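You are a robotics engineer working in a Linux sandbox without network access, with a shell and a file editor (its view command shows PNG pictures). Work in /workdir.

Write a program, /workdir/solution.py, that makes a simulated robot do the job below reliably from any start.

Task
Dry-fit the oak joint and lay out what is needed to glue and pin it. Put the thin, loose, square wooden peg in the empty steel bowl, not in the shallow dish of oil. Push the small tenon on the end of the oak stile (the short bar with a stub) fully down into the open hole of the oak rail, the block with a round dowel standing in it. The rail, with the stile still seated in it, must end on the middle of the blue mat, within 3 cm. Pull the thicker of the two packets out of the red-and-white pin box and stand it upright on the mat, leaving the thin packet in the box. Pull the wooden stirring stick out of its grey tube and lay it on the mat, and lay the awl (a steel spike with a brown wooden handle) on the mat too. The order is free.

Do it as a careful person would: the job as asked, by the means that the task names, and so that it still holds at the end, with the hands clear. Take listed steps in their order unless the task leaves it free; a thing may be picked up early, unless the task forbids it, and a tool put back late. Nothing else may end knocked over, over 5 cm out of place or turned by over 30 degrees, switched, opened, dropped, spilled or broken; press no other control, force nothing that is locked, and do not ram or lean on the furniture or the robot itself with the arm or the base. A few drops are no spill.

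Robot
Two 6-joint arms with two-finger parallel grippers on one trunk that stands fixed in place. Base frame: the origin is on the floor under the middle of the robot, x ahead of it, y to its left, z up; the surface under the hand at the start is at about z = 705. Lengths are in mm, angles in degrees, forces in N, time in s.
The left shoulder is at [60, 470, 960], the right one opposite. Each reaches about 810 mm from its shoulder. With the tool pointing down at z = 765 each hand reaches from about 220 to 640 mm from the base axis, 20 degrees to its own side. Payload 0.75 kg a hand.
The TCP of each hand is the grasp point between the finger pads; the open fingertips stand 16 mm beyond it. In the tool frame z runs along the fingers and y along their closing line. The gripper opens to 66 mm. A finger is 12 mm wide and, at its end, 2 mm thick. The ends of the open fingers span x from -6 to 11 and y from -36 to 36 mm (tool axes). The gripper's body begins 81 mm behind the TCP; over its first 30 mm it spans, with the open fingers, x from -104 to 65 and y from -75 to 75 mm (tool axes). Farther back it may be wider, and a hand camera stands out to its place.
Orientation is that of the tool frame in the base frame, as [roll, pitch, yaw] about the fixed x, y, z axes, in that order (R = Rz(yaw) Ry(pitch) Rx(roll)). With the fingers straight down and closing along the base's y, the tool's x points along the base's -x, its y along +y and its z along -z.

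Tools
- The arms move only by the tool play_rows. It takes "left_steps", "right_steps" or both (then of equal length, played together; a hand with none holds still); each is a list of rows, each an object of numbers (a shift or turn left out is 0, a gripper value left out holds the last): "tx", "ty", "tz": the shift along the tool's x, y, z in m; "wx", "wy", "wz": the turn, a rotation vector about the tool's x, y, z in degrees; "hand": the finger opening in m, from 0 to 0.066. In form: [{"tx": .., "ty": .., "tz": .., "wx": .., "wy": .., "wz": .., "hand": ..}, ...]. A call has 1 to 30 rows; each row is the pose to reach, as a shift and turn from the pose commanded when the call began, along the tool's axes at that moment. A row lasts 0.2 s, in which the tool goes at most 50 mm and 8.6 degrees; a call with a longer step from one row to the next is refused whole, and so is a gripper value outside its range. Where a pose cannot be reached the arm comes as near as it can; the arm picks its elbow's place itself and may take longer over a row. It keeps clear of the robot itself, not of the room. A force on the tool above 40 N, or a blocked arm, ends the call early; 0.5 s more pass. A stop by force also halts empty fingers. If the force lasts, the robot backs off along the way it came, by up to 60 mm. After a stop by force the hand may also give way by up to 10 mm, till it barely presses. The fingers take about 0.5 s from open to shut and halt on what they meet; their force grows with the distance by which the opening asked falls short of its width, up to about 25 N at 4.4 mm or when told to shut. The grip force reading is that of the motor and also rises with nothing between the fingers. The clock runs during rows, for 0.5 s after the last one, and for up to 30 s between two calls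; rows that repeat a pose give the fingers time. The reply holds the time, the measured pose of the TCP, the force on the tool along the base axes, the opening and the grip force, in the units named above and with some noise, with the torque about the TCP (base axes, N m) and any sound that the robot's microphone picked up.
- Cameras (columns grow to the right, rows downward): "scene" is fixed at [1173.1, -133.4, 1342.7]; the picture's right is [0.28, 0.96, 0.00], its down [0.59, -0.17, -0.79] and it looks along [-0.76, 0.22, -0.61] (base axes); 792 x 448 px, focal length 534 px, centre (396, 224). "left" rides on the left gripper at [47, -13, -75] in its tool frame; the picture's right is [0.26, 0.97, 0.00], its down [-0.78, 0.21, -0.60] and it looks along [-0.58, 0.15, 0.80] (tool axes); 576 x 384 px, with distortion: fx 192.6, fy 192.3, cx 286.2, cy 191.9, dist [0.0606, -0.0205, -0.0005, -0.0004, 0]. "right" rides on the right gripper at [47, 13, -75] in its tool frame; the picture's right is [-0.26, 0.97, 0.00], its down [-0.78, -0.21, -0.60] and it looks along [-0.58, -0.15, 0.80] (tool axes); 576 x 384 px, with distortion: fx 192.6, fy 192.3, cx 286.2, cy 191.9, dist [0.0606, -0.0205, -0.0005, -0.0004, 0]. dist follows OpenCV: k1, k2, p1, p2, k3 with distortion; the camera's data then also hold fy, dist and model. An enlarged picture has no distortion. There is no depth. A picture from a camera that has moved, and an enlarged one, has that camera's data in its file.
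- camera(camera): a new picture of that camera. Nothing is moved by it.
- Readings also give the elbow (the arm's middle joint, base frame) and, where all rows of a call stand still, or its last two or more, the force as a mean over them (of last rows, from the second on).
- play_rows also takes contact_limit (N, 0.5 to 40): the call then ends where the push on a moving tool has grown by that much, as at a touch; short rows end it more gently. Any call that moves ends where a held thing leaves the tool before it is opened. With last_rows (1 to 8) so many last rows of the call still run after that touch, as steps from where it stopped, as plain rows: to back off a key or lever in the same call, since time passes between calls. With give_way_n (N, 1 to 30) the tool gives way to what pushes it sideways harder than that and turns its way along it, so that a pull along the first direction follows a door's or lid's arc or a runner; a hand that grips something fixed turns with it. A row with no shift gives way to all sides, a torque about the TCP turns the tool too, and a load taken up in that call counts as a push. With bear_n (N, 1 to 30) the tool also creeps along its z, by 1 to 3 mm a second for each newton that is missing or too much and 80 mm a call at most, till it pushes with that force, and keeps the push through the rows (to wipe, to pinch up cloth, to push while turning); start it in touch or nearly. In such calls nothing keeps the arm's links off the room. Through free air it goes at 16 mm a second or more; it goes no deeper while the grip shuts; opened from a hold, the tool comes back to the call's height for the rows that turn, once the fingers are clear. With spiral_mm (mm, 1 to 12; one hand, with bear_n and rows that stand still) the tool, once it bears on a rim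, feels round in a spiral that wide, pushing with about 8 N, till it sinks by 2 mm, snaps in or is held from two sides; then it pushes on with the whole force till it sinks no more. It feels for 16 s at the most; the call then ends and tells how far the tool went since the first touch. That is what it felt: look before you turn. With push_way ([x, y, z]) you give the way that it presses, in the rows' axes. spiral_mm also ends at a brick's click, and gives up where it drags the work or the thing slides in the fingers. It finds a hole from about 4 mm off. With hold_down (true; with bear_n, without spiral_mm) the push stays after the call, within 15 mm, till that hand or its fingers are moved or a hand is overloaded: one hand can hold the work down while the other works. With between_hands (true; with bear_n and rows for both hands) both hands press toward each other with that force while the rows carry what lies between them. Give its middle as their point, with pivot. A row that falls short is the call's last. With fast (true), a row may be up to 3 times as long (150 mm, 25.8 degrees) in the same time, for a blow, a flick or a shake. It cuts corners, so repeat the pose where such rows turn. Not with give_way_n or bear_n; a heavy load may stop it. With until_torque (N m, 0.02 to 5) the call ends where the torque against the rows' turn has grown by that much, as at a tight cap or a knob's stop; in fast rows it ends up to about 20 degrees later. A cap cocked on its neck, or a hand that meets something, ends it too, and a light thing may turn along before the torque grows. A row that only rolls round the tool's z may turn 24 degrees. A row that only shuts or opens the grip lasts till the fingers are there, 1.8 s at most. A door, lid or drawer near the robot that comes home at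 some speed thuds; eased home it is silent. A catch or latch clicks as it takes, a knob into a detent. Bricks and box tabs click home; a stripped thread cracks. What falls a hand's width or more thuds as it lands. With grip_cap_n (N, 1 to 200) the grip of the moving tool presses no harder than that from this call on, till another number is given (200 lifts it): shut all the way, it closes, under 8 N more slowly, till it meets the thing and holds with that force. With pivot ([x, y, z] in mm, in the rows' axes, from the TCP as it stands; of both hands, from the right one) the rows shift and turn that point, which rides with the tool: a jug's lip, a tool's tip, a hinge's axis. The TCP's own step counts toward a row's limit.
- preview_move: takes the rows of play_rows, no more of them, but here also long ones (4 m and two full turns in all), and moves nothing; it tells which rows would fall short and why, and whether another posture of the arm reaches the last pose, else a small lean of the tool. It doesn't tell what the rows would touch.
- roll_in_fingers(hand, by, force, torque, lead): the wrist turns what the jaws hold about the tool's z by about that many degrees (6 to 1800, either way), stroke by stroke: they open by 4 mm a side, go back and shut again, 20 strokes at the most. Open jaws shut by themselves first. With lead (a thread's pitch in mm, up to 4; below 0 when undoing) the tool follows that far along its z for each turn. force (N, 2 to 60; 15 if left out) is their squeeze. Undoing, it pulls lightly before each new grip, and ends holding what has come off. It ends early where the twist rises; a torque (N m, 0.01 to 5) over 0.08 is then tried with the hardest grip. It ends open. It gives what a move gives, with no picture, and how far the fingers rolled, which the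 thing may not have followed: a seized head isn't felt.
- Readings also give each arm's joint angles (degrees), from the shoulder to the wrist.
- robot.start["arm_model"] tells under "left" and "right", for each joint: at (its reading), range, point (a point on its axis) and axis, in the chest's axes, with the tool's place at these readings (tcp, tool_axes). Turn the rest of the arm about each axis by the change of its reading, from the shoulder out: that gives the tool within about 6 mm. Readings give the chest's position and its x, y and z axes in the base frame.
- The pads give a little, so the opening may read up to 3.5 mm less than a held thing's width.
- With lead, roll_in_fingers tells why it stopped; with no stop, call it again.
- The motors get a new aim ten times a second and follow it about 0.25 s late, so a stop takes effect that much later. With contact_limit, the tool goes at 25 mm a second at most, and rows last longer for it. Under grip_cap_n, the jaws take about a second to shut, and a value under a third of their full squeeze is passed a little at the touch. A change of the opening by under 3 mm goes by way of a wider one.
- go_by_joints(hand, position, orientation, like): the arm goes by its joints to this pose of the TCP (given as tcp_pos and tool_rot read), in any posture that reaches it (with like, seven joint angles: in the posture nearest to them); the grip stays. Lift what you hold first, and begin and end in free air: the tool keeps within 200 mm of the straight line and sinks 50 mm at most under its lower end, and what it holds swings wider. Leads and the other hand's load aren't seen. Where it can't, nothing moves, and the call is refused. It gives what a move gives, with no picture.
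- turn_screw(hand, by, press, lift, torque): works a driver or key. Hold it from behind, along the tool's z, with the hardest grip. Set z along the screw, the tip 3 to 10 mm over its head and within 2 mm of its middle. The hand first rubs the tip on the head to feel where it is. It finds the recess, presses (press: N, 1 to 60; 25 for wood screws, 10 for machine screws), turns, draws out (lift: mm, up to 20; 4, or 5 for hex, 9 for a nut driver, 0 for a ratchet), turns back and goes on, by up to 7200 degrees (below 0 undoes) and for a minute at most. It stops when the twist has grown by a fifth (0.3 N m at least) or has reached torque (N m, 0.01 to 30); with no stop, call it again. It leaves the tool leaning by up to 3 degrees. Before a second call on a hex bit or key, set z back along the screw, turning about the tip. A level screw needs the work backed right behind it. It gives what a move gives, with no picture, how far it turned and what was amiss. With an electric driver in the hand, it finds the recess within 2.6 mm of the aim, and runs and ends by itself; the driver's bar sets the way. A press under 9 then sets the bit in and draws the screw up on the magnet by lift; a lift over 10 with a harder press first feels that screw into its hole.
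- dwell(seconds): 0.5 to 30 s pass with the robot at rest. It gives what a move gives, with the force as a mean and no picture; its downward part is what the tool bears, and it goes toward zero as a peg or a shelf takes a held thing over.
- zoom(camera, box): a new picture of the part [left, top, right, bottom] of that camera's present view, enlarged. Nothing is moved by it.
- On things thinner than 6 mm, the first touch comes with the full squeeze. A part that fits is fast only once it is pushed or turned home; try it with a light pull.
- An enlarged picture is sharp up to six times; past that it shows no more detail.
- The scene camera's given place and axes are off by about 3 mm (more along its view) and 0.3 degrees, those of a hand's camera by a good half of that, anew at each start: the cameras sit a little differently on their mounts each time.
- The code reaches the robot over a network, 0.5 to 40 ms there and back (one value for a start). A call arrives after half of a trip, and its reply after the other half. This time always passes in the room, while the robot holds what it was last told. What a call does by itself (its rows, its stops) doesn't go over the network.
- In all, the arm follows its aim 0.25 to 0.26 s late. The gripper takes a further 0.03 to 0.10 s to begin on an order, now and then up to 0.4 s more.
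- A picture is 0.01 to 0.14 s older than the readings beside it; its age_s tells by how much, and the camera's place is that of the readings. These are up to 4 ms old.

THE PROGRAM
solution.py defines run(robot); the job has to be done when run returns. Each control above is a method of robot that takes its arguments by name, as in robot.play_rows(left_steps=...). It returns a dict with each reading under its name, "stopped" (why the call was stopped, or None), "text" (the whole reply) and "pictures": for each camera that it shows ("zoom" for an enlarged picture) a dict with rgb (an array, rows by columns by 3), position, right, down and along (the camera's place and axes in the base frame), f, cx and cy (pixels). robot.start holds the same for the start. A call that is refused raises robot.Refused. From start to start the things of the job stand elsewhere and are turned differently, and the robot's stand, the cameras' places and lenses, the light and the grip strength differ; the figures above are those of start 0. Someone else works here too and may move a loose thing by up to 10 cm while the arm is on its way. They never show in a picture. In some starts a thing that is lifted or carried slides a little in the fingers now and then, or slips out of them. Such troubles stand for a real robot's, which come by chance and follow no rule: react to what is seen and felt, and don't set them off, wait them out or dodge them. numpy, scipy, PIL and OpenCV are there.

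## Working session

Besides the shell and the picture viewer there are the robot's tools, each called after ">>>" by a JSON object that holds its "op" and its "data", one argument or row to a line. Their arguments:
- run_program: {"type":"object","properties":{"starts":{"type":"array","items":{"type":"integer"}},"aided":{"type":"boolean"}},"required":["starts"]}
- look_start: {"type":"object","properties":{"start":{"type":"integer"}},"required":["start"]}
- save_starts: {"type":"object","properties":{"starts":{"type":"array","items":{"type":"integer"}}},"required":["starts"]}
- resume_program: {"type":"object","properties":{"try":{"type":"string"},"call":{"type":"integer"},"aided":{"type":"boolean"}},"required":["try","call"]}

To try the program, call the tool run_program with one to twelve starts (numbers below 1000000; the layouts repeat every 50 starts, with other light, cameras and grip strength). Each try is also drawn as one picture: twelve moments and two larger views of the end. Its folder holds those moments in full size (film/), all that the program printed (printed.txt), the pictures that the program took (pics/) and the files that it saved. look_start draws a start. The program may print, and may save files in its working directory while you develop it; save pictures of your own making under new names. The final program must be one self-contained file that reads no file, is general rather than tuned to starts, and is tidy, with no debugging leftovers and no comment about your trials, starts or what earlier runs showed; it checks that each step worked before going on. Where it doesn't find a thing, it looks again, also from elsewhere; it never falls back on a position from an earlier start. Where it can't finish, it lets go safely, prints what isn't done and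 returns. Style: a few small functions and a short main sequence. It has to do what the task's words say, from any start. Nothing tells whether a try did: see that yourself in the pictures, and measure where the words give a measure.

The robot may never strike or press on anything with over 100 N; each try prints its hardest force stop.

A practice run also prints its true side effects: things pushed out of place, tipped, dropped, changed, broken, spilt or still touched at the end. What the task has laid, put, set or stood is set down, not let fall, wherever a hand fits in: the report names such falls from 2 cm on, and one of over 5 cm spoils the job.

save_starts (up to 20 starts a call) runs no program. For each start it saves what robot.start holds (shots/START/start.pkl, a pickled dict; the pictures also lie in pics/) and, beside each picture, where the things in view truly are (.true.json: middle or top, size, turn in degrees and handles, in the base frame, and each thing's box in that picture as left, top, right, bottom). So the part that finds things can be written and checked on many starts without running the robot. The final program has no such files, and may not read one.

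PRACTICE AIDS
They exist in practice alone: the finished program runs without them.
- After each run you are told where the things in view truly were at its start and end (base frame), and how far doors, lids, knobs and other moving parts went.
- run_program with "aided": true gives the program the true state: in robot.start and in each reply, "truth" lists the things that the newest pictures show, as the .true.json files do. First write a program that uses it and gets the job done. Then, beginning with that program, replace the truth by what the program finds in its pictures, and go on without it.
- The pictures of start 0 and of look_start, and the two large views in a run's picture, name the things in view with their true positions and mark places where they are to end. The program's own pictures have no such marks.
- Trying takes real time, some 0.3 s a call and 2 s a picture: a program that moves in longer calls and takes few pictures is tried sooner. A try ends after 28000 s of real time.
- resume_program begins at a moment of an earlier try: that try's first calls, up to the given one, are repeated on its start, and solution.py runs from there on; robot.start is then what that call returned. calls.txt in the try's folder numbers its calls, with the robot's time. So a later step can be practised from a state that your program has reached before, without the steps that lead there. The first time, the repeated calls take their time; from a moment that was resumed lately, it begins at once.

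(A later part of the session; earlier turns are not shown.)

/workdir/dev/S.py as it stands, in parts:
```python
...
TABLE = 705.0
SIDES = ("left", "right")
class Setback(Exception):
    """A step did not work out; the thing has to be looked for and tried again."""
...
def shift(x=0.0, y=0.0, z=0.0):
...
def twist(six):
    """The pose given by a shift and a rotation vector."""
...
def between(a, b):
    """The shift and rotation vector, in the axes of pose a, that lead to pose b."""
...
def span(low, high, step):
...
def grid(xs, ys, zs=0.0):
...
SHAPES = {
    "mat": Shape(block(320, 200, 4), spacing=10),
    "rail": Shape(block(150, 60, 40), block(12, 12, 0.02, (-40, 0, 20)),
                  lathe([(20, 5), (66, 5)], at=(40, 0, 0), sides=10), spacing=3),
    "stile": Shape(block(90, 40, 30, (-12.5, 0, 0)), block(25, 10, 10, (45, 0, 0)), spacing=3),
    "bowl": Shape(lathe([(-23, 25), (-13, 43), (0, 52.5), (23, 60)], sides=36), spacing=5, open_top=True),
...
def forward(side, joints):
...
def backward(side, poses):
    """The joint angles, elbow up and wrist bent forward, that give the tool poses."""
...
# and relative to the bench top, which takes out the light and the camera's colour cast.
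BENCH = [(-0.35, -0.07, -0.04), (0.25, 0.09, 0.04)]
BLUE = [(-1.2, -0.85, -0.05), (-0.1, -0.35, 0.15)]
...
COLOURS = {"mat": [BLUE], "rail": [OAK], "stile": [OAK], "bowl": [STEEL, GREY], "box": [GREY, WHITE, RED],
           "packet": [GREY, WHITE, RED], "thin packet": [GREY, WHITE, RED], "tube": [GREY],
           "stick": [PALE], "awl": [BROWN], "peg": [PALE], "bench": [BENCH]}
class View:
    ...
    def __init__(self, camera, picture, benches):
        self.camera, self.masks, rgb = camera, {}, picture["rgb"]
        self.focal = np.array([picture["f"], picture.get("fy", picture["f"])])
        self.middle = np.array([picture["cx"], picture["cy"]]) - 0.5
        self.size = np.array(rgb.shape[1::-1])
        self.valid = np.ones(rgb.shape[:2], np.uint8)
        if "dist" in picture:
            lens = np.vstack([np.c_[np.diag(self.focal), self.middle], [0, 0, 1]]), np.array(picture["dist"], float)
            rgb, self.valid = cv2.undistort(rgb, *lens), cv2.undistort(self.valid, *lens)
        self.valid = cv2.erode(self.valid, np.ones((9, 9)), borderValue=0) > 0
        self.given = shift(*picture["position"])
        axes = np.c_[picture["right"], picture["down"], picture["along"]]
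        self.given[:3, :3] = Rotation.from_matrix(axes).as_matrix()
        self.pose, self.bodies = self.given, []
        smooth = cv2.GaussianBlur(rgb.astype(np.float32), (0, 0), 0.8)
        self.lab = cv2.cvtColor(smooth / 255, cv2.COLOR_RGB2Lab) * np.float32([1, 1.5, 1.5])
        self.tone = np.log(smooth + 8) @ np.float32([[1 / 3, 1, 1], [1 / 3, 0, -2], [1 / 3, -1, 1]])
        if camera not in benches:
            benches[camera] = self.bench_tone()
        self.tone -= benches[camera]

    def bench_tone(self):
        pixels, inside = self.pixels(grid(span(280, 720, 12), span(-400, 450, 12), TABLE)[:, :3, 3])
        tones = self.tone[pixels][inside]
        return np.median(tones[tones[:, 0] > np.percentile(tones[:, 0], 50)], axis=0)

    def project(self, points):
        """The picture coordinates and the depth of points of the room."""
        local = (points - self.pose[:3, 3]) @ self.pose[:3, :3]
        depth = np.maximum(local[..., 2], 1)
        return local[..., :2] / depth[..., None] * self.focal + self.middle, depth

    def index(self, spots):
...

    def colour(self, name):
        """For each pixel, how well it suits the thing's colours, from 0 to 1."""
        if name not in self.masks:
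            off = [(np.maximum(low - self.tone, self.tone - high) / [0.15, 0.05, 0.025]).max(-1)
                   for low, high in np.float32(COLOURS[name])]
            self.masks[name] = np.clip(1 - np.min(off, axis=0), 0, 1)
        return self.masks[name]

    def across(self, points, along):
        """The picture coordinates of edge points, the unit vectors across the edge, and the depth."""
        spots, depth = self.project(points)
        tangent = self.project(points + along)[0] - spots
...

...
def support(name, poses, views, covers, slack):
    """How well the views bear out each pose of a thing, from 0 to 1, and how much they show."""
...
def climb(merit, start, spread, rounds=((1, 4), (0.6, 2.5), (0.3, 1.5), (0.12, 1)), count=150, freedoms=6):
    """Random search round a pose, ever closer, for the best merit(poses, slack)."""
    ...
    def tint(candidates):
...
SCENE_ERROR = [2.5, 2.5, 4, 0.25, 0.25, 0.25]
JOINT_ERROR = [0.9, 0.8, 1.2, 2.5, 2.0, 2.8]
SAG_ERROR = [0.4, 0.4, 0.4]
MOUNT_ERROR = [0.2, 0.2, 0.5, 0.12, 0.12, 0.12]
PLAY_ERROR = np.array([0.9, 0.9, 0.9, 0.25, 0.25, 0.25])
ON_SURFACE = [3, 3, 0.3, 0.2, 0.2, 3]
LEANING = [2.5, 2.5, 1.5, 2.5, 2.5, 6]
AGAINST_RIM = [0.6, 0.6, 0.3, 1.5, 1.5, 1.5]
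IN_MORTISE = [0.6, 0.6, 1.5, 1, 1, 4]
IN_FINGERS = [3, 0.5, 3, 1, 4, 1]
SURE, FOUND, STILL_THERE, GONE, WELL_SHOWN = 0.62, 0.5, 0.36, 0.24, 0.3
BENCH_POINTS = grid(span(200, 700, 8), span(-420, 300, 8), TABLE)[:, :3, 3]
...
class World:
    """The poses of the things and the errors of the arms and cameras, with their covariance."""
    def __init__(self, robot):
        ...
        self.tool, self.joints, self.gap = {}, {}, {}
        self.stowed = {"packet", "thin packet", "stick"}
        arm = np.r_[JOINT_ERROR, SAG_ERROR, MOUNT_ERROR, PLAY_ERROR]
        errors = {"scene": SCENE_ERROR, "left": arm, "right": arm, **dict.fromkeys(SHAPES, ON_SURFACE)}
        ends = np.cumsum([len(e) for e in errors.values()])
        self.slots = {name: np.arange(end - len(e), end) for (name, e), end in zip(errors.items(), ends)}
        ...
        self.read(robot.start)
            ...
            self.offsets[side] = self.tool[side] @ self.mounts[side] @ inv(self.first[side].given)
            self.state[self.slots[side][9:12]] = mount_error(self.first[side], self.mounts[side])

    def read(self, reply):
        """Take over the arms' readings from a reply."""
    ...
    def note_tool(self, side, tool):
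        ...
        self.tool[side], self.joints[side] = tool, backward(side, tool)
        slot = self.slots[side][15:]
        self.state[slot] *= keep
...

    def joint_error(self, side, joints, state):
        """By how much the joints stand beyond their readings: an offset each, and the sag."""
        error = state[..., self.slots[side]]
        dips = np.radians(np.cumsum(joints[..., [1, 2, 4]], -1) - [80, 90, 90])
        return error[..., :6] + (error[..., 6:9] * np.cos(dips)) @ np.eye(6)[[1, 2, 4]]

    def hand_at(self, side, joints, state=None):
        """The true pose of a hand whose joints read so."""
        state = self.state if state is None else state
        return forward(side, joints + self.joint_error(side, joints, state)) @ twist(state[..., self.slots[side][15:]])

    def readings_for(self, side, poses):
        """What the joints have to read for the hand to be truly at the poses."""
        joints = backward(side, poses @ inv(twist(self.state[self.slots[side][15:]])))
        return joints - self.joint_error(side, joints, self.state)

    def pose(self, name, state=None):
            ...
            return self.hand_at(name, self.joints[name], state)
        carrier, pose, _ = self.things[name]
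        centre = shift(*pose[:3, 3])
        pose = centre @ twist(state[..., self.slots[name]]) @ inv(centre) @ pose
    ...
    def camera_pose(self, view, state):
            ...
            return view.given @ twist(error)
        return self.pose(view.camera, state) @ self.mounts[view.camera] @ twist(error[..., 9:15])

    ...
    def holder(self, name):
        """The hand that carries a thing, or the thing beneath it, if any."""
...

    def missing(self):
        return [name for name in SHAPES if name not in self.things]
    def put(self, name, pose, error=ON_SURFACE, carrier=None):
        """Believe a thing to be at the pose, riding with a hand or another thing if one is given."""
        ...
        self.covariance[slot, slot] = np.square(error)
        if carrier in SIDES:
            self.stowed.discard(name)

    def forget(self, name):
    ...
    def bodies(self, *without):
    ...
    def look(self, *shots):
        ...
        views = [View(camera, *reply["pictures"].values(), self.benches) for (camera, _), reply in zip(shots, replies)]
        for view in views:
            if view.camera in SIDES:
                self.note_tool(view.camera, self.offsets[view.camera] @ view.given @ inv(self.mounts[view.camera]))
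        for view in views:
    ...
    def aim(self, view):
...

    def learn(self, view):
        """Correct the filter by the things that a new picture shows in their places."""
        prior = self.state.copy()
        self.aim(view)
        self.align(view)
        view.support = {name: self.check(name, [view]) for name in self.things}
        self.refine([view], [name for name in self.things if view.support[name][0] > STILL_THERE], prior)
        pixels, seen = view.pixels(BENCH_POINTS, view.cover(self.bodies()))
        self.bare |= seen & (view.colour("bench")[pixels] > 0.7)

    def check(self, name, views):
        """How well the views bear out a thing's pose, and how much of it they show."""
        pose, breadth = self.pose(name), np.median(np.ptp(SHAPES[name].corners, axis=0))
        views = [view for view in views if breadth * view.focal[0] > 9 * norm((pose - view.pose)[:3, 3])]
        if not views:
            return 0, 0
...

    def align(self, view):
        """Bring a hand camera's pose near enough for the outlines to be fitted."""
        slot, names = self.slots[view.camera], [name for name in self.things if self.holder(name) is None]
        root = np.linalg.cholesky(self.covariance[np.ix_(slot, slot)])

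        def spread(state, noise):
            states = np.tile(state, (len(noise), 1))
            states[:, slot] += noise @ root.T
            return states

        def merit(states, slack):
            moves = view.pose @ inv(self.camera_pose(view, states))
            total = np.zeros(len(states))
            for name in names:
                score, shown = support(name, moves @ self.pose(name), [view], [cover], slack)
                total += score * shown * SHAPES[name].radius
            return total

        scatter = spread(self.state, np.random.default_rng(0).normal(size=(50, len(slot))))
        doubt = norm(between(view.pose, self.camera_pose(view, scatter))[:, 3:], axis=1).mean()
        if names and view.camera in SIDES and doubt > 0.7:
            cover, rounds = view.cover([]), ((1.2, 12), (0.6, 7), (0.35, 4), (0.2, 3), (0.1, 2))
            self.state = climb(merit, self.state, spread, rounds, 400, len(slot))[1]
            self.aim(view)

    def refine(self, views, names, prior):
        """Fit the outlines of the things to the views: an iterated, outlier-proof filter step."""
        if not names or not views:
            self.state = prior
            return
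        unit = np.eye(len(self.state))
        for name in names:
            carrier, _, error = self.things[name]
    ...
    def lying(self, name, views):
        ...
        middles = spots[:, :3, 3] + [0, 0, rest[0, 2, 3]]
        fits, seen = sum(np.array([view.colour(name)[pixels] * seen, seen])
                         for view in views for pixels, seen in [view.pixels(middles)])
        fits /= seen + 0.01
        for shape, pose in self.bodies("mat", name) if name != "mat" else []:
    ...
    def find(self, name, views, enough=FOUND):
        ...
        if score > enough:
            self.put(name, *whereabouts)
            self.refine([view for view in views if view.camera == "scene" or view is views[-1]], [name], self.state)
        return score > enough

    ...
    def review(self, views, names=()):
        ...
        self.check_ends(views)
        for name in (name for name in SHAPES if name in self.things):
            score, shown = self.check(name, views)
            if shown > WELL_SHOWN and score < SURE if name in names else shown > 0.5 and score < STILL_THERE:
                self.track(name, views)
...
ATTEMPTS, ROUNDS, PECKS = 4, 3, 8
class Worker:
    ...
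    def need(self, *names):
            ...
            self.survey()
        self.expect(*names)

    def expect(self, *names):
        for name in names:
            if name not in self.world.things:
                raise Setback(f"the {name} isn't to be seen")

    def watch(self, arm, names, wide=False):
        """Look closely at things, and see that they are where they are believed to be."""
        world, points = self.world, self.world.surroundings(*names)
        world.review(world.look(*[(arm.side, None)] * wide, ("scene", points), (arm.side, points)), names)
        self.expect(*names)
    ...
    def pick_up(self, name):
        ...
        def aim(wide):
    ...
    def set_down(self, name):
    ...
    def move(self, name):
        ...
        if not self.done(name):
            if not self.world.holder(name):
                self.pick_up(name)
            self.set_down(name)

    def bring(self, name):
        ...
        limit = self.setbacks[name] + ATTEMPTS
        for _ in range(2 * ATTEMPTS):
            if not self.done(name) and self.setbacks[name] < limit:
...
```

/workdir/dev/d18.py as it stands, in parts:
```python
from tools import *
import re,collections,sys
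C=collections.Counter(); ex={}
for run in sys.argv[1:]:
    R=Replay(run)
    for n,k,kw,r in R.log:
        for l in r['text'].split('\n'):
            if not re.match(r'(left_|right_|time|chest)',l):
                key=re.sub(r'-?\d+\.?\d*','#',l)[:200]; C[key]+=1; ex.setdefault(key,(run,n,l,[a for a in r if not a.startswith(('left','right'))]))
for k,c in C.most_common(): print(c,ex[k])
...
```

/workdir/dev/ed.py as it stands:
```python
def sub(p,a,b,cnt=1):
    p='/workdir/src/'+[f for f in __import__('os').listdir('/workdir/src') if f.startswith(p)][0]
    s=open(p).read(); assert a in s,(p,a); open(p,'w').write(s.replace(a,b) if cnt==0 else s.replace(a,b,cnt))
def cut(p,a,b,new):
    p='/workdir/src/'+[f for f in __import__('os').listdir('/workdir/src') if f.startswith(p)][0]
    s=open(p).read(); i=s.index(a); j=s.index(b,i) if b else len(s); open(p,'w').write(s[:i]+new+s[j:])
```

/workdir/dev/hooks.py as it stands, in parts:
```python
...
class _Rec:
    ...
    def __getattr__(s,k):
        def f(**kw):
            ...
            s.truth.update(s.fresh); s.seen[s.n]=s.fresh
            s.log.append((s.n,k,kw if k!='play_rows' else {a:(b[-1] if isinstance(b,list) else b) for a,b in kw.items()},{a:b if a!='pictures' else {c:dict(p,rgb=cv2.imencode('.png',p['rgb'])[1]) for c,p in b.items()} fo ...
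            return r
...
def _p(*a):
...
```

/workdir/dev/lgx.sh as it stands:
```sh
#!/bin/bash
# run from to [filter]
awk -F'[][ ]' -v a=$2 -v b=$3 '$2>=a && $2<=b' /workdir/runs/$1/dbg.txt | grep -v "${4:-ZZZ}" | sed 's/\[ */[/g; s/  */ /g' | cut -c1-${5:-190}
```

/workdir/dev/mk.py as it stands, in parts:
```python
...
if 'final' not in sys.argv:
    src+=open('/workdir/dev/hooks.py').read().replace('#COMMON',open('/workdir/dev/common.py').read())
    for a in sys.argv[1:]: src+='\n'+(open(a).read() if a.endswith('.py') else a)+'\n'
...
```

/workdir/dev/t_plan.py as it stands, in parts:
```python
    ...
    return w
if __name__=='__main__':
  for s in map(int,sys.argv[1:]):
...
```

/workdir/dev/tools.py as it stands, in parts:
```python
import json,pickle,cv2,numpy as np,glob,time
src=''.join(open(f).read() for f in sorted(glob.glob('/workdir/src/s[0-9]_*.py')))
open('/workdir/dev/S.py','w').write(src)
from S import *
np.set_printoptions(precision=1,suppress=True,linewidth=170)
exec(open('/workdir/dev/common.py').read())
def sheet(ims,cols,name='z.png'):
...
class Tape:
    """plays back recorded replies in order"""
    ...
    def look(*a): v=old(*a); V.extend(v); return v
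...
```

View /workdir/pics/z.png

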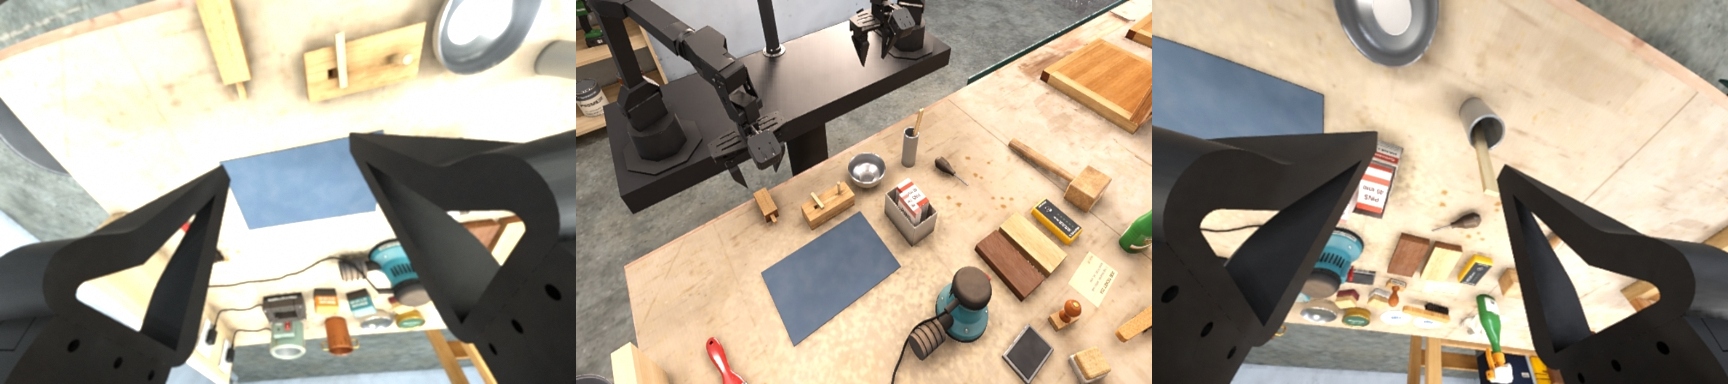

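```bash
cd /workdir/dev; cat > e_tmp.py <<'EOF'
from ed import *
# A: clipped pictures
sub('s2','''BENCH = [(-0.35''','''PALE_WOOD_TINT = 0.23, -0.06
BENCH = [(-0.35''')
sub('s2','''        if camera not in benches:
''','''        self.burnt = smooth.max(-1) > 250
        if camera not in benches:
''')
cut('s2','    def bench_tone','    def project','''    def bench_tone(self):
        """The colour of the bench top; an overexposed picture doesn't tell its tint."""
        pixels, inside = self.pixels(grid(span(280, 720, 12), span(-400, 450, 12), TABLE)[:, :3, 3])
        inside &= self.tone[pixels][:, 0] > np.median(self.tone[pixels][inside, 0])
        tone = np.median(self.tone[pixels][inside], axis=0)
        return np.r_[tone[0], PALE_WOOD_TINT] if self.burnt[pixels][inside].mean() > 0.6 else tone

''')
cut('s2','    def colour(self','    def across','''    def colour(self, name):
        """For each pixel, how well it suits the thing's colours, from 0 to 1; a burnt-out one may be any light colour."""
        if name not in self.masks:
            off = [(np.maximum(low - self.tone, self.tone - high) / [0.15, 0.05, 0.025]).max(-1)
                   for low, high in np.float32(COLOURS[name])]
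            light = any(high[0] > 0 for _, high in COLOURS[name])
            self.masks[name] = np.clip(1 - np.min(off, axis=0), 0.6 * light * self.burnt, 1)
        return self.masks[name]

''')
sub('s3','view.colour("bench")[pixels] > 0.7','view.colour("bench")[pixels] > 0.55')
# B: filter layout
cut('s3','JOINT_ERROR = ','ON_SURFACE = ','''JOINT_ERROR = [0.9, 0.8, 1.2, 2.5, 2.0, 2.8]
SAG_ERROR = [0.4, 0.4, 0.4]
STAND_ERROR = [2.5, 2.5, 1.5]
MOUNT_ERROR = [0.2, 0.2, 0.5, 0.12, 0.12, 0.12]
PLAY_ERROR = np.array([0.9, 0.9, 0.9, 0.25, 0.25, 0.25])
ARM_ERROR = np.r_[JOINT_ERROR, SAG_ERROR, STAND_ERROR, MOUNT_ERROR, PLAY_ERROR]
JOINT, SAG, STAND, MOUNT, PLAY = slice(0, 6), slice(6, 9), slice(9, 12), slice(12, 18), slice(18, 24)
''')
sub('s3','''ON_SURFACE = [3, 3''','''FRESH_DOUBT = np.r_[[0.4] * 9, [4] * 3, [0] * 6, 1.5 * PLAY_ERROR]
ON_SURFACE = [3, 3''')
sub('s3','''        self.stowed = {"packet", "thin packet", "stick"}
        arm = np.r_[JOINT_ERROR, SAG_ERROR, MOUNT_ERROR, PLAY_ERROR]
        errors = {"scene": SCENE_ERROR, "left": arm, "right": arm, **dict.fromkeys(SHAPES, ON_SURFACE)}
''','''        self.stowed, self.landmarks = {"packet", "thin packet", "stick"}, set()
        errors = {"scene": SCENE_ERROR, **dict.fromkeys(SIDES, ARM_ERROR), **dict.fromkeys(SHAPES, ON_SURFACE)}
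''')
sub('s3','self.slots[side][9:12]]','self.slots[side][MOUNT][:3]]')
sub('s3','slot = self.slots[side][15:]','slot = self.slots[side][PLAY]')
sub('s3','error[..., :6] + (error[..., 6:9] *','error[..., JOINT] + (error[..., SAG] *')
sub('s3','''        return forward(side, joints + self.joint_error(side, joints, state)) @ twist(state[..., self.slots[side][15:]])
''','''        error = state[..., self.slots[side]]
        hand = forward(side, joints + self.joint_error(side, joints, state)) @ twist(error[..., PLAY])
        hand[..., :3, 3] += error[..., STAND]
        return hand
''')
sub('s3','''        joints = backward(side, poses @ inv(twist(self.state[self.slots[side][15:]])))
''','''        error = self.state[self.slots[side]]
        joints = backward(side, shift(*-error[STAND]) @ poses @ inv(twist(error[PLAY])))
''')
sub('s3','twist(error[..., 9:15])','twist(error[..., MOUNT])')
sub('s3','''        carrier, pose, _ = self.things[name]
        centre''','''        self.expect(name)
        carrier, pose, _ = self.things[name]
        centre''')
sub('s3','''    def missing(self):''','''    def expect(self, *names):
        for name in names:
            if name not in self.things:
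                raise Setback(f"the {name} isn't to be seen")

    def missing(self):''')
sub('s3','''        if carrier in SIDES:
            self.stowed.discard(name)
''','''        self.landmarks.discard(name)
        if carrier in SIDES:
            self.stowed.discard(name)
''')
cut('s3','    def learn(self','    def check(self','''    def learn(self, view):
        """Correct the filter by the things that a new picture shows in their places."""
        prior = self.state.copy()
        self.aim(view)
        if view.camera in SIDES:
            self.align(view)
        view.support = {name: self.check(name, [view]) for name in self.things}
        self.refine([view], [name for name in self.things if view.support[name][0] > STILL_THERE], prior)
        for name, (score, shown) in view.support.items():
            if view.camera == "scene" and shown > WELL_SHOWN:
                (self.landmarks.add if score > FOUND else self.landmarks.discard)(name)
        pixels, seen = view.pixels(BENCH_POINTS, view.cover(self.bodies()))
        self.bare |= seen & (view.colour("bench")[pixels] > 0.55)

''')
cut('s3','    def align(self','    def refine(self','''    def align(self, view):
        """Bring a hand camera's pose near enough for outlines to be fitted, by the things that the scene camera vouches for.

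        If they fit much better where the filter rules it out, the arm's errors are put in doubt again.
        """
        slot, cover = self.slots[view.camera], view.cover([])
        names = [name for name in self.things if name in self.landmarks and self.holder(name) is None]

        def evidence(states, slack):
            moves, total = view.pose @ inv(self.camera_pose(view, states)), np.zeros((2, len(states)))
            for name in names:
                score, shown = support(name, moves @ self.pose(name), [view], [cover], slack)
                total += np.array([score * shown, shown]) * SHAPES[name].radius
            return total

        def spread(state, noise):
            states = np.tile(state, (len(noise), 1))
            states[:, slot] += noise @ np.linalg.cholesky(self.covariance[np.ix_(slot, slot)] + np.diag(doubt ** 2)).T
            return states

        for doubt, gain in ((0 * FRESH_DOUBT, 1), (FRESH_DOUBT, 1.4)):
            fit, shown = evidence(self.state[None], 2)[:, 0]
            if fit >= FOUND * shown or shown < 12:
                return
            better, state = climb(lambda states, slack: evidence(states, slack)[0], self.state, spread,
                                  ((1.2, 12), (0.6, 7), (0.35, 4), (0.2, 3), (0.1, 2)), 400, len(slot))
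            if better > gain * fit:
                self.state = state
                self.covariance[slot, slot] += doubt ** 2
                self.aim(view)

''')
sub('s3','''            self.put(name, *whereabouts)
''','''            self.put(name, *whereabouts)
            self.landmarks.add(name)
''')
sub('s3','''        fits, seen = sum(np.array([view.colour(name)[pixels] * seen, seen])
                         for view in views for pixels, seen in [view.pixels(middles)])
''','''        probes = grid((-60, 60), (-60, 60))[:, None, :3, 3] if name == "mat" else np.zeros((1, 1, 3))
        fits, seen = sum(np.array([view.colour(name)[pixels] * seen, seen]).sum(1)
                         for view in views for pixels, seen in [view.pixels(middles + probes)])
''')
sub('s3','''        for name in (name for name in SHAPES if name in self.things):
            score, shown = self.check(name, views)
''','''        for name in (name for name in SHAPES if name in self.things):
            score, shown = self.check(name, [view for view in views if name in names or view.camera == "scene"])
''')
# C: flow
cut('s6','    def expect(self','    def watch(','')
sub('s6','self.expect(*names)','self.world.expect(*names)',1)
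sub('s6','        self.expect(*names)','        world.expect(*names)',1)
sub('s6','''world.look(*[(arm.side, None)] * wide, ("scene", points), (arm.side, points))''','''world.look(("scene", points), *[(arm.side, None)] * wide, (arm.side, points))''')
sub('s6','''            if not self.world.holder(name):
                self.pick_up(name)
            self.set_down(name)
''','''            (self.set_down if self.world.holder(name) else self.pick_up)(name)
''')
sub('s6','for _ in range(2 * ATTEMPTS):','for _ in range(4 * ATTEMPTS):')
EOF
python3 e_tmp.py; grep -n "expect" ../src/*.py; cat > d24.py <<'EOF'
# replay with the hooks' log
import sys,os,shutil
os.chdir('/workdir/dev')
from tools import Tape,np,cv2
run=sys.argv[1]; gain=float(sys.argv[2]) if len(sys.argv)>2 else 1; stop=int(sys.argv[3]) if len(sys.argv)>3 else 9999
import glob
src=''.join(open(f).read() for f in sorted(glob.glob('/workdir/src/s[0-9]_*.py')))+open('hooks.py').read().replace('#COMMON',open('common.py').read())
T=Tape(run); d=f'/workdir/runs/R{run}'; shutil.rmtree(d,ignore_errors=True); os.makedirs(d); os.chdir(d)
def burn(r):
    if gain!=1 and r.get('pictures'): r['pictures']={c:dict(p,rgb=np.clip(p['rgb']*gain,0,255).astype(np.uint8)) for c,p in r['pictures'].items()}
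    return r
class G:
    start=burn(dict(T.start)); Refused=ZeroDivisionError
    def __getattr__(s,k):
        def f(**kw):
            if T.n>stop: raise SystemExit
            return burn(getattr(T,k)(**kw))
        return f
ns={'__name__':'sol'}; exec(compile(src,'sol','exec'),ns)
ns['_pickle']=type('P',(),{'dump':staticmethod(lambda *a:0)}); ns['run'](G())
EOF
cat >> hooks.py <<'EOF'
_al=World.align
def _align(w,v):
    c=w.covariance.trace(); p=v.pose.copy(); t=_time.process_time(); _al(w,v); t=_time.process_time()-t
    if t>.3: _p('  ALIGN',v.camera,between(p,v.pose),'DOUBTED' if w.covariance.trace()>c+1 else '',f'{t:.1f}s')
World.align=_align
EOF
grep -n "look(" ../src/s6*
```

```text
../src/s3_world.py:87:        self.expect(name)
../src/s3_world.py:111:    def expect(self, *names):
../src/s6_task.py:55:        self.world.expect(*names)
../src/s6_task.py:61:        world.expect(*names)
37:                fresh = world.look(*(("scene", part) for part in BENCH_PARTS))
41:                fresh = world.look((side, None), (side, block(200, 300, 1, (point[0] + 60, point[1], TABLE))))
60:        world.review(world.look(("scene", points), *[(arm.side, None)] * wide, (arm.side, points)), names)
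```

```bash
cd /workdir/dev; cat > e_tmp.py <<'EOF'
from ed import *
sub('s6','''world.look(("scene", points), *[(arm.side, None)] * wide, (arm.side, points))''','''world.look(*[(arm.side, None)] * wide, ("scene", points), (arm.side, points))''')
sub('s3','''        for view in views:
            self.learn(view)
''','''        for view in sorted(views, key=lambda view: view.camera in SIDES):
            self.learn(view)
''')
EOF
python3 e_tmp.py; export OMP_NUM_THREADS=1 OPENBLAS_NUM_THREADS=1; python3 -c "import tools"; (python3 d24.py 016_start67 1 320 > /tmp/a.txt 2>&1 &); python3 d24.py 016_start66 1 235; cat /tmp/a.txt; ./lgx.sh R016_start66 0 240 "slide\|settle\|travel\|nudge\|fingers" 200 | grep "ALIGN\|PRINT\|look.*left"
```

```text
[13 40s] ALIGN right [-4. 8. -1.9 -0.5 0.3 0.3] 0.9s
[18 56s] ALIGN left [-4.1 -7.2 -8.2 -1.1 -0.3 -0.2] 1.4s
[18 56s] ALIGN left [-0. 0. 0. 0. 0. 0.] 1.4s
[18 56s] look 17 left f193 4.0s mat:0.67/0.27[9.8 -1.7 0.1] rail:0.64/0.75[9.8 0.4 0.1] stile:0.31/0.56[8.3 0.8 -0.1] bowl:0.81/1.00[12.2 0.7 -0.1] box:0.67/0.51[11.6 -0.7 0.5] packe:0.70/0.54[11.5 -0
[18 56s] look 18 left f395 4.0s rail:0.67/0.58[9.8 0.4 0.1] bowl:0.93/1.00[12.2 0.7 -0.1] box:0.74/0.37[11.6 -0.7 0.5] tube:0.78/0.64[12.3 0.7 -0. ] stick:0.31/0.19[11.7 -1.4 -0.5]
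[36 92s] ALIGN right [-0. -0. 0. -0. 0. -0.] 1.4s
[43 102s] ALIGN right [0. 0. 0. -0. -0. -0.] 1.6s
[52 122s] ALIGN right [-0. -0. -0. 0. -0. -0.] 1.5s
[60 140s] ALIGN left [9.9 -2.2 -2.2 0. -0.5 -0.7] 1.0s
[60 140s] look 58 left f193 3.7s mat:0.86/0.15[9. -2. 0.1] rail:0.73/0.40[9. 0.1 0.5] peg:0.85/1.00[9.5 1.8 -0.2]
[60 140s] look 60 left f396 3.7s rail:0.58/0.17[9. 0.1 0.5] peg:0.89/1.00[9.5 1.8 -0.2]
[63 146s] look 63 left f395 2.0s peg:0.85/1.00[9.4 1.9 -0.3]
[74 159s] ALIGN left [0. 0. 0. -0. 0. 0.] 1.7s
[74 159s] look 74 left f370 3.5s rail:0.68/0.20[9. 0.2 0.5] peg:0.63/0.45[8.3 1.5 -0.9]
[77 167s] look 77 left f352 2.2s bowl:0.73/0.39[10.8 0.4 -0.3] peg:0.67/0.42[8.1 1.1 2.3]
[80 167s] look 78 left f193 3.1s bowl:0.89/0.49[10.7 0.2 -0.3] peg:0.70/0.42[9.4 0.6 1.4]
[80 167s] look 80 left f286 3.1s bowl:0.87/0.51[10.7 0.2 -0.3] peg:0.69/0.42[9.4 0.6 1.4]
[83 178s] look 83 left f350 2.3s bowl:0.96/0.29[10.7 0.2 -0.3] peg:0.53/0.42[9.8 0.4 0.4]
[89 188s] look 89 left f396 2.2s bowl:0.93/0.61[11.4 0.3 -0.3] peg:0.63/1.00[10.8 0.8 0.3]
[96 204s] ALIGN right [0.7 1.4 -2.5 0.3 -0.8 -0.1] 1.6s
[96 204s] ALIGN right [-0.7 0.1 -0.3 0.1 -0.2 0.2] 1.6s
[99 210s] ALIGN right [0.7 0.6 -2.1 -0.4 -0.4 0.5] 1.6s
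[107 221s] ALIGN right [-0.5 0.1 1.5 0.2 -0.8 0.7] 1.4s
[111 230s] ALIGN right [0. 0. 0. 0. 0. 0.] 1.4s
[114 230s] ALIGN right [-0. 0. 0. 0. -0. -0.] 1.4s
[114 230s] ALIGN right [-4.3 -8.4 -4.6 -1.1 2.2 1.3] DOUBTED 1.4s
[117 239s] ALIGN right [-1. 0.1 0.9 -1.4 0.3 0.1] 1.3s
[127 256s] ALIGN right [1. 2.3 -0. 0.2 0.3 -0.5] 1.6s
[140 274s] ALIGN right [0.1 0.6 1.3 0.1 0.1 0.5] 1.4s
[145 288s] ALIGN right [-0. -0. 0. 0. 0. -0.] 1.4s
[148 288s] ALIGN right [0. 0. -0. 0. 0. -0.] 1.5s
[148 288s] ALIGN right [-3.1 -0.9 -0.9 0.2 0.4 -0.2] 1.5s
[151 298s] ALIGN right [-0. 0. 0. -0. 0. 0.] 1.4s
[154 303s] ALIGN right [-0.2 1.7 0.3 -0. -0.3 0.2] 1.4s
[168 316s] ALIGN right [1. 1.2 -1.5 -0.1 -0.3 0.2] 1.4s
[171 339s] ALIGN right [1.7 2.7 -2. 0.6 -0.1 -0.3] 1.5s
[171 339s] PRINT the tenon isn't over the mortise
[179 358s] ALIGN right [19.9 4.3 -20.2 -0.7 3.3 0.5] DOUBTED 1.2s
[179 358s] ALIGN right [20.2 20.2 -3.5 -1.8 0. 1.4] 1.2s
[185 384s] ALIGN right [12.7 -5.2 -1. 1.1 1.1 -1.1] 1.4s
[185 384s] PRINT the rail isn't to be seen
[195 393s] look 194 left f311 1.9s 
[195 393s] look 195 left f1999 1.9s 
[200 393s] look 199 left f304 2.0s 
[200 393s] look 200 left f2026 2.0s 
[206 393s] ALIGN left [-9.2 5.2 -0.6 -2.3 -1.7 1. ] DOUBTED 1.1s
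[206 393s] ALIGN left [-0.8 1.7 0.6 -0.9 0.1 -0.3] 1.1s
[206 393s] look 205 left f396 3.5s box:0.10/0.65[9.4 -2.9 0. ] packe:0.08/0.26[50.7 160.1 -0.4] tube:0.13/0.70[10.3 -0.3 0.2] stick:0.15/0.83[9.9 -1.7 -0.1] awl:0.01/1.00[10.2 -0.1 -0.9]
[206 393s] look 206 left f193 3.5s mat:0.54/0.72[8.6 -1.6 0.2] bowl:0.26/0.25[10.7 -0. -0.3] box:0.83/0.78[9.4 -2.9 0. ] packe:0.30/0.42[50.7 160.1 -0.4] thin :0.70/0.45[9.9 -4. -0.4] tube:0.69/0.92[1
[206 393s] PRINT the rail isn't to be seen
```

```bash
cd /workdir/dev; ./lgx.sh R016_start66 93 171 "slide\|settle\|travel\|fingers\|scene" 200 | grep -v "nudge" ; echo ORIGINAL; ./lgx.sh 016_start66 111 117 "slide\|settle\|travel\|fingers\|scene" 200;  ./lgx.sh R016_start67 0 330 ZZZ 200 | grep "DOUBT\|PRINT\|look 31[24]"
```

```text
[96 204s] ALIGN right [0.7 1.4 -2.5 0.3 -0.8 -0.1] 1.6s
[96 204s] ALIGN right [-0.7 0.1 -0.3 0.1 -0.2 0.2] 1.6s
[96 204s] look 94 right f193 5.6s mat:0.92/0.29[9.1 -1.9 0.2] rail:0.83/0.84[8.9 -0.2 0.6] bowl:0.62/0.48[11.3 0.2 -0.3] box:0.66/0.20[10.6 -0.4 0.1] packe:0.66/0.17[10.5 -0.4 -0.3] tube:0.42/0.59[10.
[96 204s] look 96 right f184 5.6s mat:0.96/0.26[9.1 -1.9 0.2] rail:0.82/0.87[8.9 -0.2 0.6] bowl:0.63/0.46[11.3 0.2 -0.3] box:0.66/0.20[10.6 -0.4 0.1] packe:0.70/0.18[10.5 -0.4 -0.3] tube:0.61/0.33[10.
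[99 210s] ALIGN right [0.7 0.6 -2.1 -0.4 -0.4 0.5] 1.6s
[99 210s] look 99 right f182 3.4s mat:0.96/0.21[9.1 -1.9 0.2] rail:0.83/0.78[9. -0.3 0.6] bowl:0.39/0.43[11.3 0.3 -0.2] box:0.59/0.18[10.8 -0.3 0. ] tube:0.56/0.19[10.9 0.4 0.2]
[107 221s] ALIGN right [-0.5 0.1 1.5 0.2 -0.8 0.7] 1.4s
[107 221s] look 107 right f182 3.3s rail:0.77/0.53[8.8 -0.5 0.6]
[107 221s] PLACE rail True 1 [639. -111.9 729. ] 15 hand [641.1 -111.3 739. ] lean 37 toward 15 x -166 0.1s
[111 230s] ALIGN right [0. 0. 0. 0. 0. 0.] 1.4s
[111 230s] look 111 right f182 3.3s rail:0.76/0.52[8.5 -1.7 1.2]
[114 230s] ALIGN right [-0. 0. 0. 0. -0. -0.] 1.4s
[114 230s] ALIGN right [-4.3 -8.4 -4.6 -1.1 2.2 1.3] DOUBTED 1.4s
[114 230s] look 112 right f193 5.0s rail:0.74/0.53[8.7 -1.9 1.8]
[114 230s] look 114 right f182 5.0s rail:0.77/0.55[8.7 -1.9 1.8]
[117 239s] ALIGN right [-1. 0.1 0.9 -1.4 0.3 0.1] 1.3s
[117 239s] look 117 right f182 3.1s rail:0.78/0.53[9.1 -1. 0.6]
[123 248s] look 123 right f182 1.9s mat:0.94/0.22[8.9 -1.9 0.1] rail:0.79/0.84[8.3 -1.7 0.1]
[123 248s] GRIP stile right w 40 grace 0 [366.9 -180.1 729.1] lean 30 toward -1 x 180 q [55. 34.5 120.2 -73.2 24.4 123.9] site [-12.7 0. 9.2] 0.1s
[127 256s] ALIGN right [1. 2.3 -0. 0.2 0.3 -0.5] 1.6s
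[127 256s] look 125 right f193 3.9s mat:0.91/0.46[8.9 -1.9 0.1] rail:0.65/0.41[8.3 -1.6 0.1] stile:0.62/1.00[8. -0.3 -0.1]
[127 256s] look 127 right f368 3.9s mat:0.78/0.24[8.9 -1.9 0.1] stile:0.62/1.00[8. -0.3 -0.1]
[130 261s] look 130 right f335 1.8s mat:0.91/0.26[8.9 -1.9 0.1] stile:0.61/1.00[7.8 -0.3 -0.1]
[140 274s] ALIGN right [0.1 0.6 1.3 0.1 0.1 0.5] 1.4s
[140 274s] look 140 right f255 3.0s mat:0.82/0.17[8.9 -2. 0.1] stile:0.61/0.78[6.9 0.1 -0.2]
[140 274s] PLACE stile True 1 [601.5 -122.6 781.6] 128 hand [592.9 -125.1 793.5] lean 60 toward 15 x 14 0.0s
[145 288s] ALIGN right [-0. -0. 0. 0. 0. -0.] 1.4s
[145 288s] look 145 right f241 3.3s stile:0.51/0.80[8.6 -1.3 -0.1] box:0.78/0.57[10.4 -0.4 0.1] packe:0.79/0.32[10.4 -0.6 -0.3] thin :0.74/0.52[10.2 -0.5 -0.3]
[145 288s] track stile 0.57/1.63 [600.6 -122.3 830.9] [8.6 -1.3 -0.1] inhand [-11.9 0.3 8.9 0.1 150.4 0. ] 0.2s
[148 288s] ALIGN right [0. 0. -0. 0. 0. -0.] 1.5s
[148 288s] ALIGN right [-3.1 -0.9 -0.9 0.2 0.4 -0.2] 1.5s
[148 288s] look 146 right f193 5.4s mat:0.69/0.15[8.8 -1.9 0.1] stile:0.48/0.80[7.9 -1.2 -0.3] box:0.79/0.58[10.4 -0.5 0.1] packe:0.75/0.30[10.6 -0.7 -0.3] thin :0.69/0.52[10.4 -0.6 -0.2]
[148 288s] look 148 right f292 5.4s mat:0.83/0.15[8.8 -1.9 0.1] stile:0.51/0.76[7.9 -1.2 -0.3] box:0.83/0.33[10.4 -0.5 0.1]
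[151 298s] ALIGN right [-0. 0. 0. -0. 0. 0.] 1.4s
[151 298s] look 151 right f182 3.1s mat:0.56/0.15[8.8 -2. 0.1] stile:0.50/0.76[8.1 -0.5 -0.4] box:0.77/0.58[10.2 -0.6 0.1] packe:0.76/0.30[10.5 -0.9 -0.4] thin :0.75/0.51[10.2 -0.9 -0.3]
[151 298s] track stile 0.57/1.57 [600.1 -122.5 825.6] [8.1 -0.5 -0.4] inhand [-11.9 0.3 9. 0. 150.4 0.1] 0.2s
[154 303s] ALIGN right [-0.2 1.7 0.3 -0. -0.3 0.2] 1.4s
[154 303s] look 154 right f182 3.0s mat:0.79/0.17[8.8 -2. 0.1] stile:0.55/0.76[8.3 -1.2 0.2] box:0.73/0.59[10.3 -0.7 0.1] packe:0.73/0.30[10.5 -1. -0.4] thin :0.75/0.51[10.2 -0.9 -0.2]
[154 303s] track stile 0.59/1.61 [602.3 -121.2 815.2] [8.3 -1.2 0.2] inhand [-11.9 0.3 9. 0. 150.5 0.1] 0.2s
[165 315s] PECK False
[168 316s] ALIGN right [1. 1.2 -1.5 -0.1 -0.3 0.2] 1.4s
[168 316s] look 168 right f182 3.1s mat:0.84/0.25[8.7 -2.1 0.1] stile:0.64/0.58[8.5 -1.4 -0. ] box:0.79/0.60[10.3 -0.7 0.2] thin :0.83/0.39[10.1 -1. -0.3]
[171 339s] ALIGN right [1.7 2.7 -2. 0.6 -0.1 -0.3] 1.5s
[171 339s] look 171 right f360 3.3s stile:0.25/0.80[-38.1 -11.4 29.4] box:0.80/0.40[10.2 -0.7 0.1]
[171 339s] track stile 0.16/1.67 [556.9 -131.4 810.4] [-38.1 -11.4 29.4] inhand [-11.9 0.4 9. -0. 150.6 0.1] 0.2s
[171 339s] PRINT the tenon isn't over the mortise
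ORIGINAL
[111 230s] look 111 right f182 2.0s rail:0.74/0.54[7.5 -3.2 1.6]
[114 230s] look 112 right f193 2.6s rail:0.77/0.52[7.5 -3.5 1.8]
[114 230s] look 114 right f182 2.6s rail:0.75/0.53[7.5 -3.5 1.8]
[117 239s] look 117 right f182 2.1s rail:0.79/0.53[8. -2.6 0.8]
[94 196s] ALIGN right [3.4 6.3 -1.8 0.2 -1.6 1.1] DOUBTED 1.6s
[141 279s] PRINT the tenon isn't over the mortise
[151 286s] ALIGN right [-3.3 -11.8 -15.2 2.2 3.4 0. ] DOUBTED 1.3s
[151 286s] PRINT the rail isn't to be seen
[186 286s] PRINT the stile isn't to be seen
[198 372s] PRINT the right arm has no free way
[239 429s] PRINT the right arm has no free way
[240 434s] PRINT the left arm has no free way
[241 435s] PRINT the left arm has no free way
[285 438s] ALIGN right [-2.9 19.3 -18.7 -0.7 0.1 1.1] DOUBTED 0.8s
[292 495s] PRINT the mat isn't to be seen
[312 504s] look 312 left f322 3.3s awl:0.65/1.00[3.1 -1. -0.8]
[322 535s] PRINT the fingers missed the awl
[327 535s] PRINT the awl isn't to be seen
```

```bash
cd /workdir/dev; cat > e_tmp.py <<'EOF'
from ed import *
sub('s3','''        self.aim(view)
        if view.camera in SIDES:
            self.align(view)
        view.support = {name: self.check(name, [view]) for name in self.things}
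''','''        fit = self.appraise(view)
        if view.camera in SIDES and fit < FOUND:
            fit = self.align(view, 0 * FRESH_DOUBT, fit) or fit
            if fit < FOUND:
                self.align(view, FRESH_DOUBT, max(fit + 0.15, FOUND))
''')
cut('s3','    def align(self','    def refine(self','''    def appraise(self, view):
        """Check each thing against a view; tell how well the landmarks in it fit, on the whole."""
        self.aim(view)
        view.support = {name: self.check(name, [view]) for name in self.things}
        view.landmarks = [name for name, (_, shown) in view.support.items()
                          if name in self.landmarks and shown > 0.2 and not self.holder(name)]
        weights = [view.support[name][1] * SHAPES[name].radius for name in view.landmarks]
        return np.average([SURE] + [view.support[name][0] for name in view.landmarks], weights=[5] + weights)

    def align(self, view, doubt, enough):
        """Search for the hand camera's pose, with that much more doubt in the arm; keep it if the fit is enough."""
        slot, before = self.slots[view.camera], self.state
        root = np.linalg.cholesky(self.covariance[np.ix_(slot, slot)] + np.diag(doubt ** 2))
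        cover = view.cover(self.bodies(*(name for name in self.things if not self.holder(name))))

        def spread(state, noise):
            states = np.tile(state, (len(noise), 1))
            states[:, slot] += noise @ root.T
            return states

        def merit(states, slack):
            moves = view.pose @ inv(self.camera_pose(view, states))
            return sum(np.prod(support(name, moves @ self.pose(name), [view], [cover], slack), 0) * SHAPES[name].radius
                       for name in view.landmarks)

        self.state = climb(merit, before, spread, ((1.2, 12), (0.6, 7), (0.35, 4), (0.2, 3), (0.1, 2)), 400, len(slot))[1]
        fit = self.appraise(view)
        if fit > enough:
            self.covariance[slot, slot] += doubt ** 2
            return fit
        self.state = before
        return self.appraise(view)

''')
sub('s3','''        if view.camera in SIDES and fit < FOUND:
            fit = self.align(view, 0 * FRESH_DOUBT, fit) or fit
            if fit < FOUND:
                self.align(view, FRESH_DOUBT, max(fit + 0.15, FOUND))
''','''        if view.camera in SIDES and fit < SURE:
            fit = self.align(view, 0 * FRESH_DOUBT, fit)
            if fit < FOUND:
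                self.align(view, FRESH_DOUBT, max(fit + 0.15, FOUND))
''')
sub('s3','''keep it if the fit is enough."""''','''keep it if it fits well enough."""''')
EOF
python3 e_tmp.py; python3 - <<'EOF'
s=open('hooks.py').read(); i=s.index('_al=World.align')
open('hooks.py','w').write(s[:i]+'''_al=World.align
def _align(w,v,d,e):
    c=w.covariance.trace(); p=v.pose.copy(); t=_time.process_time(); r=_al(w,v,d,e); t=_time.process_time()-t
    _p('  ALIGN',v.camera,between(p,v.pose),'wide' if d.any() else '','DOUBTED' if w.covariance.trace()>c+1 else '',f'{e:.2f}->{r:.2f} {t:.1f}s'); return r
World.align=_align
''')
s=open('d24.py').read()
s=s.replace("ns['_pickle']=","""import re
pk=[(int(l[1:].split()[0]),'True' in l) for l in open(f'/workdir/runs/{run}/dbg.txt') if 'PECK' in l]
def peck(self,arm,aside):
    n,r=pk.pop(0)
    while T.n<n: self.world.read(self.world.robot.play_rows())
    return r
ns['Worker'].peck=peck
ns['_pickle']=""")
open('d24.py','w').write(s)
EOF
export OMP_NUM_THREADS=1 OPENBLAS_NUM_THREADS=1; python3 -c "import tools"; (python3 d24.py 016_start67 1 320 > /tmp/a.txt 2>&1 &); python3 d24.py 016_start66 1 235; cat /tmp/a.txt; ./lgx.sh R016_start66 0 240 ZZZ 200 | grep "ALIGN\|PRINT\|look 2[0-9][0-9] left"; sleep 100;  ./lgx.sh R016_start67 0 330 ZZZ 200 | grep "ALIGN\|PRINT\|look 31[24]"
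```

```text
Still running in the background as job /tmp/bash_jobs.1000/289159cfccc6 (pid 6893).
```

```bash
cat /tmp/bash_jobs.1000/289159cfccc6/stdout /tmp/bash_jobs.1000/289159cfccc6/stderr
```

```text
[13 40s] ALIGN right [-0.9 1.1 1.7 -1.2 -0.1 0. ] 0.31->0.81 0.7s
[18 56s] ALIGN left [1.2 -3.6 -8.3 -0.5 -1. -0.4] 0.41->0.68 1.0s
[38 92s] PRINT the fingers missed the peg
[43 92s] PRINT the peg isn't to be seen
[59 122s] PRINT the right arm has no free way
[73 138s] ALIGN right [-4.7 0.6 4. -2.5 -0.6 -0.3] 0.14->0.16 0.5s
[73 138s] ALIGN right [-0. 0. 0. -0. 0. 0.] wide 0.50->0.16 0.9s
[89 138s] PRINT the left arm has no free way
[102 202s] ALIGN right [-0. 0. 0. 0. -0. 0.] 0.16->0.16 0.7s
[102 202s] ALIGN right [-0. 0. 0. 0. -0. 0.] wide 0.50->0.16 0.7s
[121 202s] ALIGN right [-0. 0. 0. 0. -0. 0.] 0.15->0.15 0.7s
[121 202s] ALIGN right [-0. 0. 0. 0. -0. 0.] wide 0.50->0.15 0.7s
[131 202s] ALIGN left [1.8 -4. -3.6 0.3 -0.9 -0.3] 0.05->0.06 0.7s
[131 202s] ALIGN left [0. 0. -0. -0. -0. 0.] wide 0.50->0.06 1.1s
[131 202s] PRINT the mat isn't to be seen
[143 256s] ALIGN right [-0. -0. -0. 0. 0. -0.] 0.15->0.15 0.8s
[143 256s] ALIGN right [-0. -0. -0. 0. 0. -0.] wide 0.50->0.15 0.8s
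[149 256s] ALIGN right [-1.2 -0.6 -4.1 0.3 0.8 -0.8] 0.60->0.69 0.5s
[149 256s] PRINT the rail isn't to be seen
[160 268s] ALIGN right [-0. 0. 0. -0. 0. 0.] 0.30->0.30 0.5s
[160 268s] ALIGN right [-0. 0. 0. -0. 0. 0.] wide 0.50->0.30 0.5s
[181 268s] ALIGN right [4.2 -0.3 3.7 -0. -0.3 0.3] 0.55->0.56 0.4s
[185 268s] ALIGN right [-0. 0. 0. 0. 0. -0.] 0.36->0.36 0.6s
[185 268s] ALIGN right [-0. 0. 0. 0. 0. -0.] wide 0.51->0.36 0.6s
[191 268s] PRINT the rail isn't to be seen
[209 393s] look 208 left f1924 1.4s 
[209 393s] look 209 left f338 1.4s 
[212 393s] look 211 left f193 1.5s 
[212 393s] look 212 left f1010 1.5s 
[220 393s] ALIGN right [0. -0. 0. 0. -0. -0.] 0.03->0.03 0.6s
[220 393s] ALIGN right [0. -0. 0. 0. -0. -0.] wide 0.50->0.03 0.6s
[227 393s] ALIGN right [14. 0.1 2.3 0.6 -2. 0.1] 0.03->0.05 0.5s
[227 393s] ALIGN right [-0. 0. 0. 0. 0. 0.] wide 0.50->0.05 0.7s
[233 393s] ALIGN left [3.3 -4.2 -3.2 -0. -0.9 -0.6] 0.49->0.69 0.4s
[233 393s] look 232 left f396 1.5s 
[233 393s] look 233 left f193 1.5s bowl:0.72/0.21[13.8 1.3 -0.2]
[233 393s] PRINT the rail isn't to be seen
[13 42s] ALIGN right [-4.7 -5.7 -11.4 -0.2 3. -1.7] 0.31->0.79 0.8s
[18 59s] ALIGN left [-9.1 -1.7 -13.4 -0.4 -0.9 -1.6] 0.26->0.69 1.0s
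[85 181s] ALIGN right [2.9 3.7 2.3 0. 0.4 -0.3] 0.37->0.59 0.6s
[114 236s] ALIGN right [1.4 0. -0.5 0.2 0. 0.6] 0.51->0.58 0.8s
[114 236s] ALIGN right [-1.1 -1.1 -0.5 -0.4 0.5 0.2] 0.54->0.55 0.6s
[117 244s] ALIGN right [0.7 -1.2 1.4 -0.2 -0.2 -0.5] 0.59->0.61 0.6s
[132 266s] ALIGN right [-2.8 -0.4 -1.1 0.2 0.6 -0.5] 0.51->0.54 0.6s
[135 266s] ALIGN right [5.3 -1.8 1.4 -0.7 0.4 0.1] 0.53->0.60 0.6s
[135 266s] ALIGN right [2. -0.4 -0.1 -0.7 0. 0.4] 0.53->0.57 0.7s
[138 274s] ALIGN right [1.6 1.5 -0.5 -0.2 -0.5 0.5] 0.58->0.58 0.7s
[141 279s] ALIGN right [2.9 2.3 -0.8 -0.1 -0.2 0.4] 0.54->0.57 0.7s
[155 293s] ALIGN right [-1. 2.5 -0.8 0.5 0.1 0. ] 0.57->0.57 0.7s
[160 301s] PRINT no arm can take the packet
[161 309s] PRINT no arm can take the packet
[161 309s] PRINT no arm can take the packet
[161 309s] PRINT no arm can take the packet
[205 312s] PRINT the fingers missed the stick
[252 312s] PRINT the fingers missed the stick
[276 387s] ALIGN right [2.8 -1.4 -0.5 0. -0.7 0.4] 0.18->0.22 0.3s
[276 387s] ALIGN right [0. 0. 0. -0. -0. 0.] wide 0.50->0.22 0.5s
[276 387s] ALIGN right [-0. 0. 0. 0. -0. 0.] 0.13->0.13 1.0s
[276 387s] ALIGN right [-0. 0. 0. 0. -0. 0.] wide 0.50->0.13 1.0s
[283 387s] ALIGN right [-0.3 -0.4 -4.2 -0.6 -0.4 -0.3] 0.16->0.17 0.3s
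[283 387s] ALIGN right [0. -0. -0. 0. 0. -0.] wide 0.50->0.17 0.5s
[283 387s] ALIGN right [-0. 0. 0. 0. 0. 0.] 0.13->0.13 1.0s
[283 387s] ALIGN right [-0. 0. 0. 0. 0. 0.] wide 0.50->0.13 1.0s
[290 387s] PRINT the mat isn't to be seen
[314 429s] look 314 left f272 0.8s 
[324 454s] ALIGN right [-0.4 -4.7 0.3 -1.3 -0.6 0.3] 0.18->0.19 0.2s
[324 454s] ALIGN right [0. -0. 0. -0. -0. 0.] wide 0.50->0.19 0.4s
[328 454s] ALIGN right [-1.1 -2.4 1.8 -1.5 -0.3 -0.3] 0.13->0.14 0.2s
[328 454s] ALIGN right [-0. -0. 0. -0. 0. 0.] wide 0.50->0.14 0.3s
```

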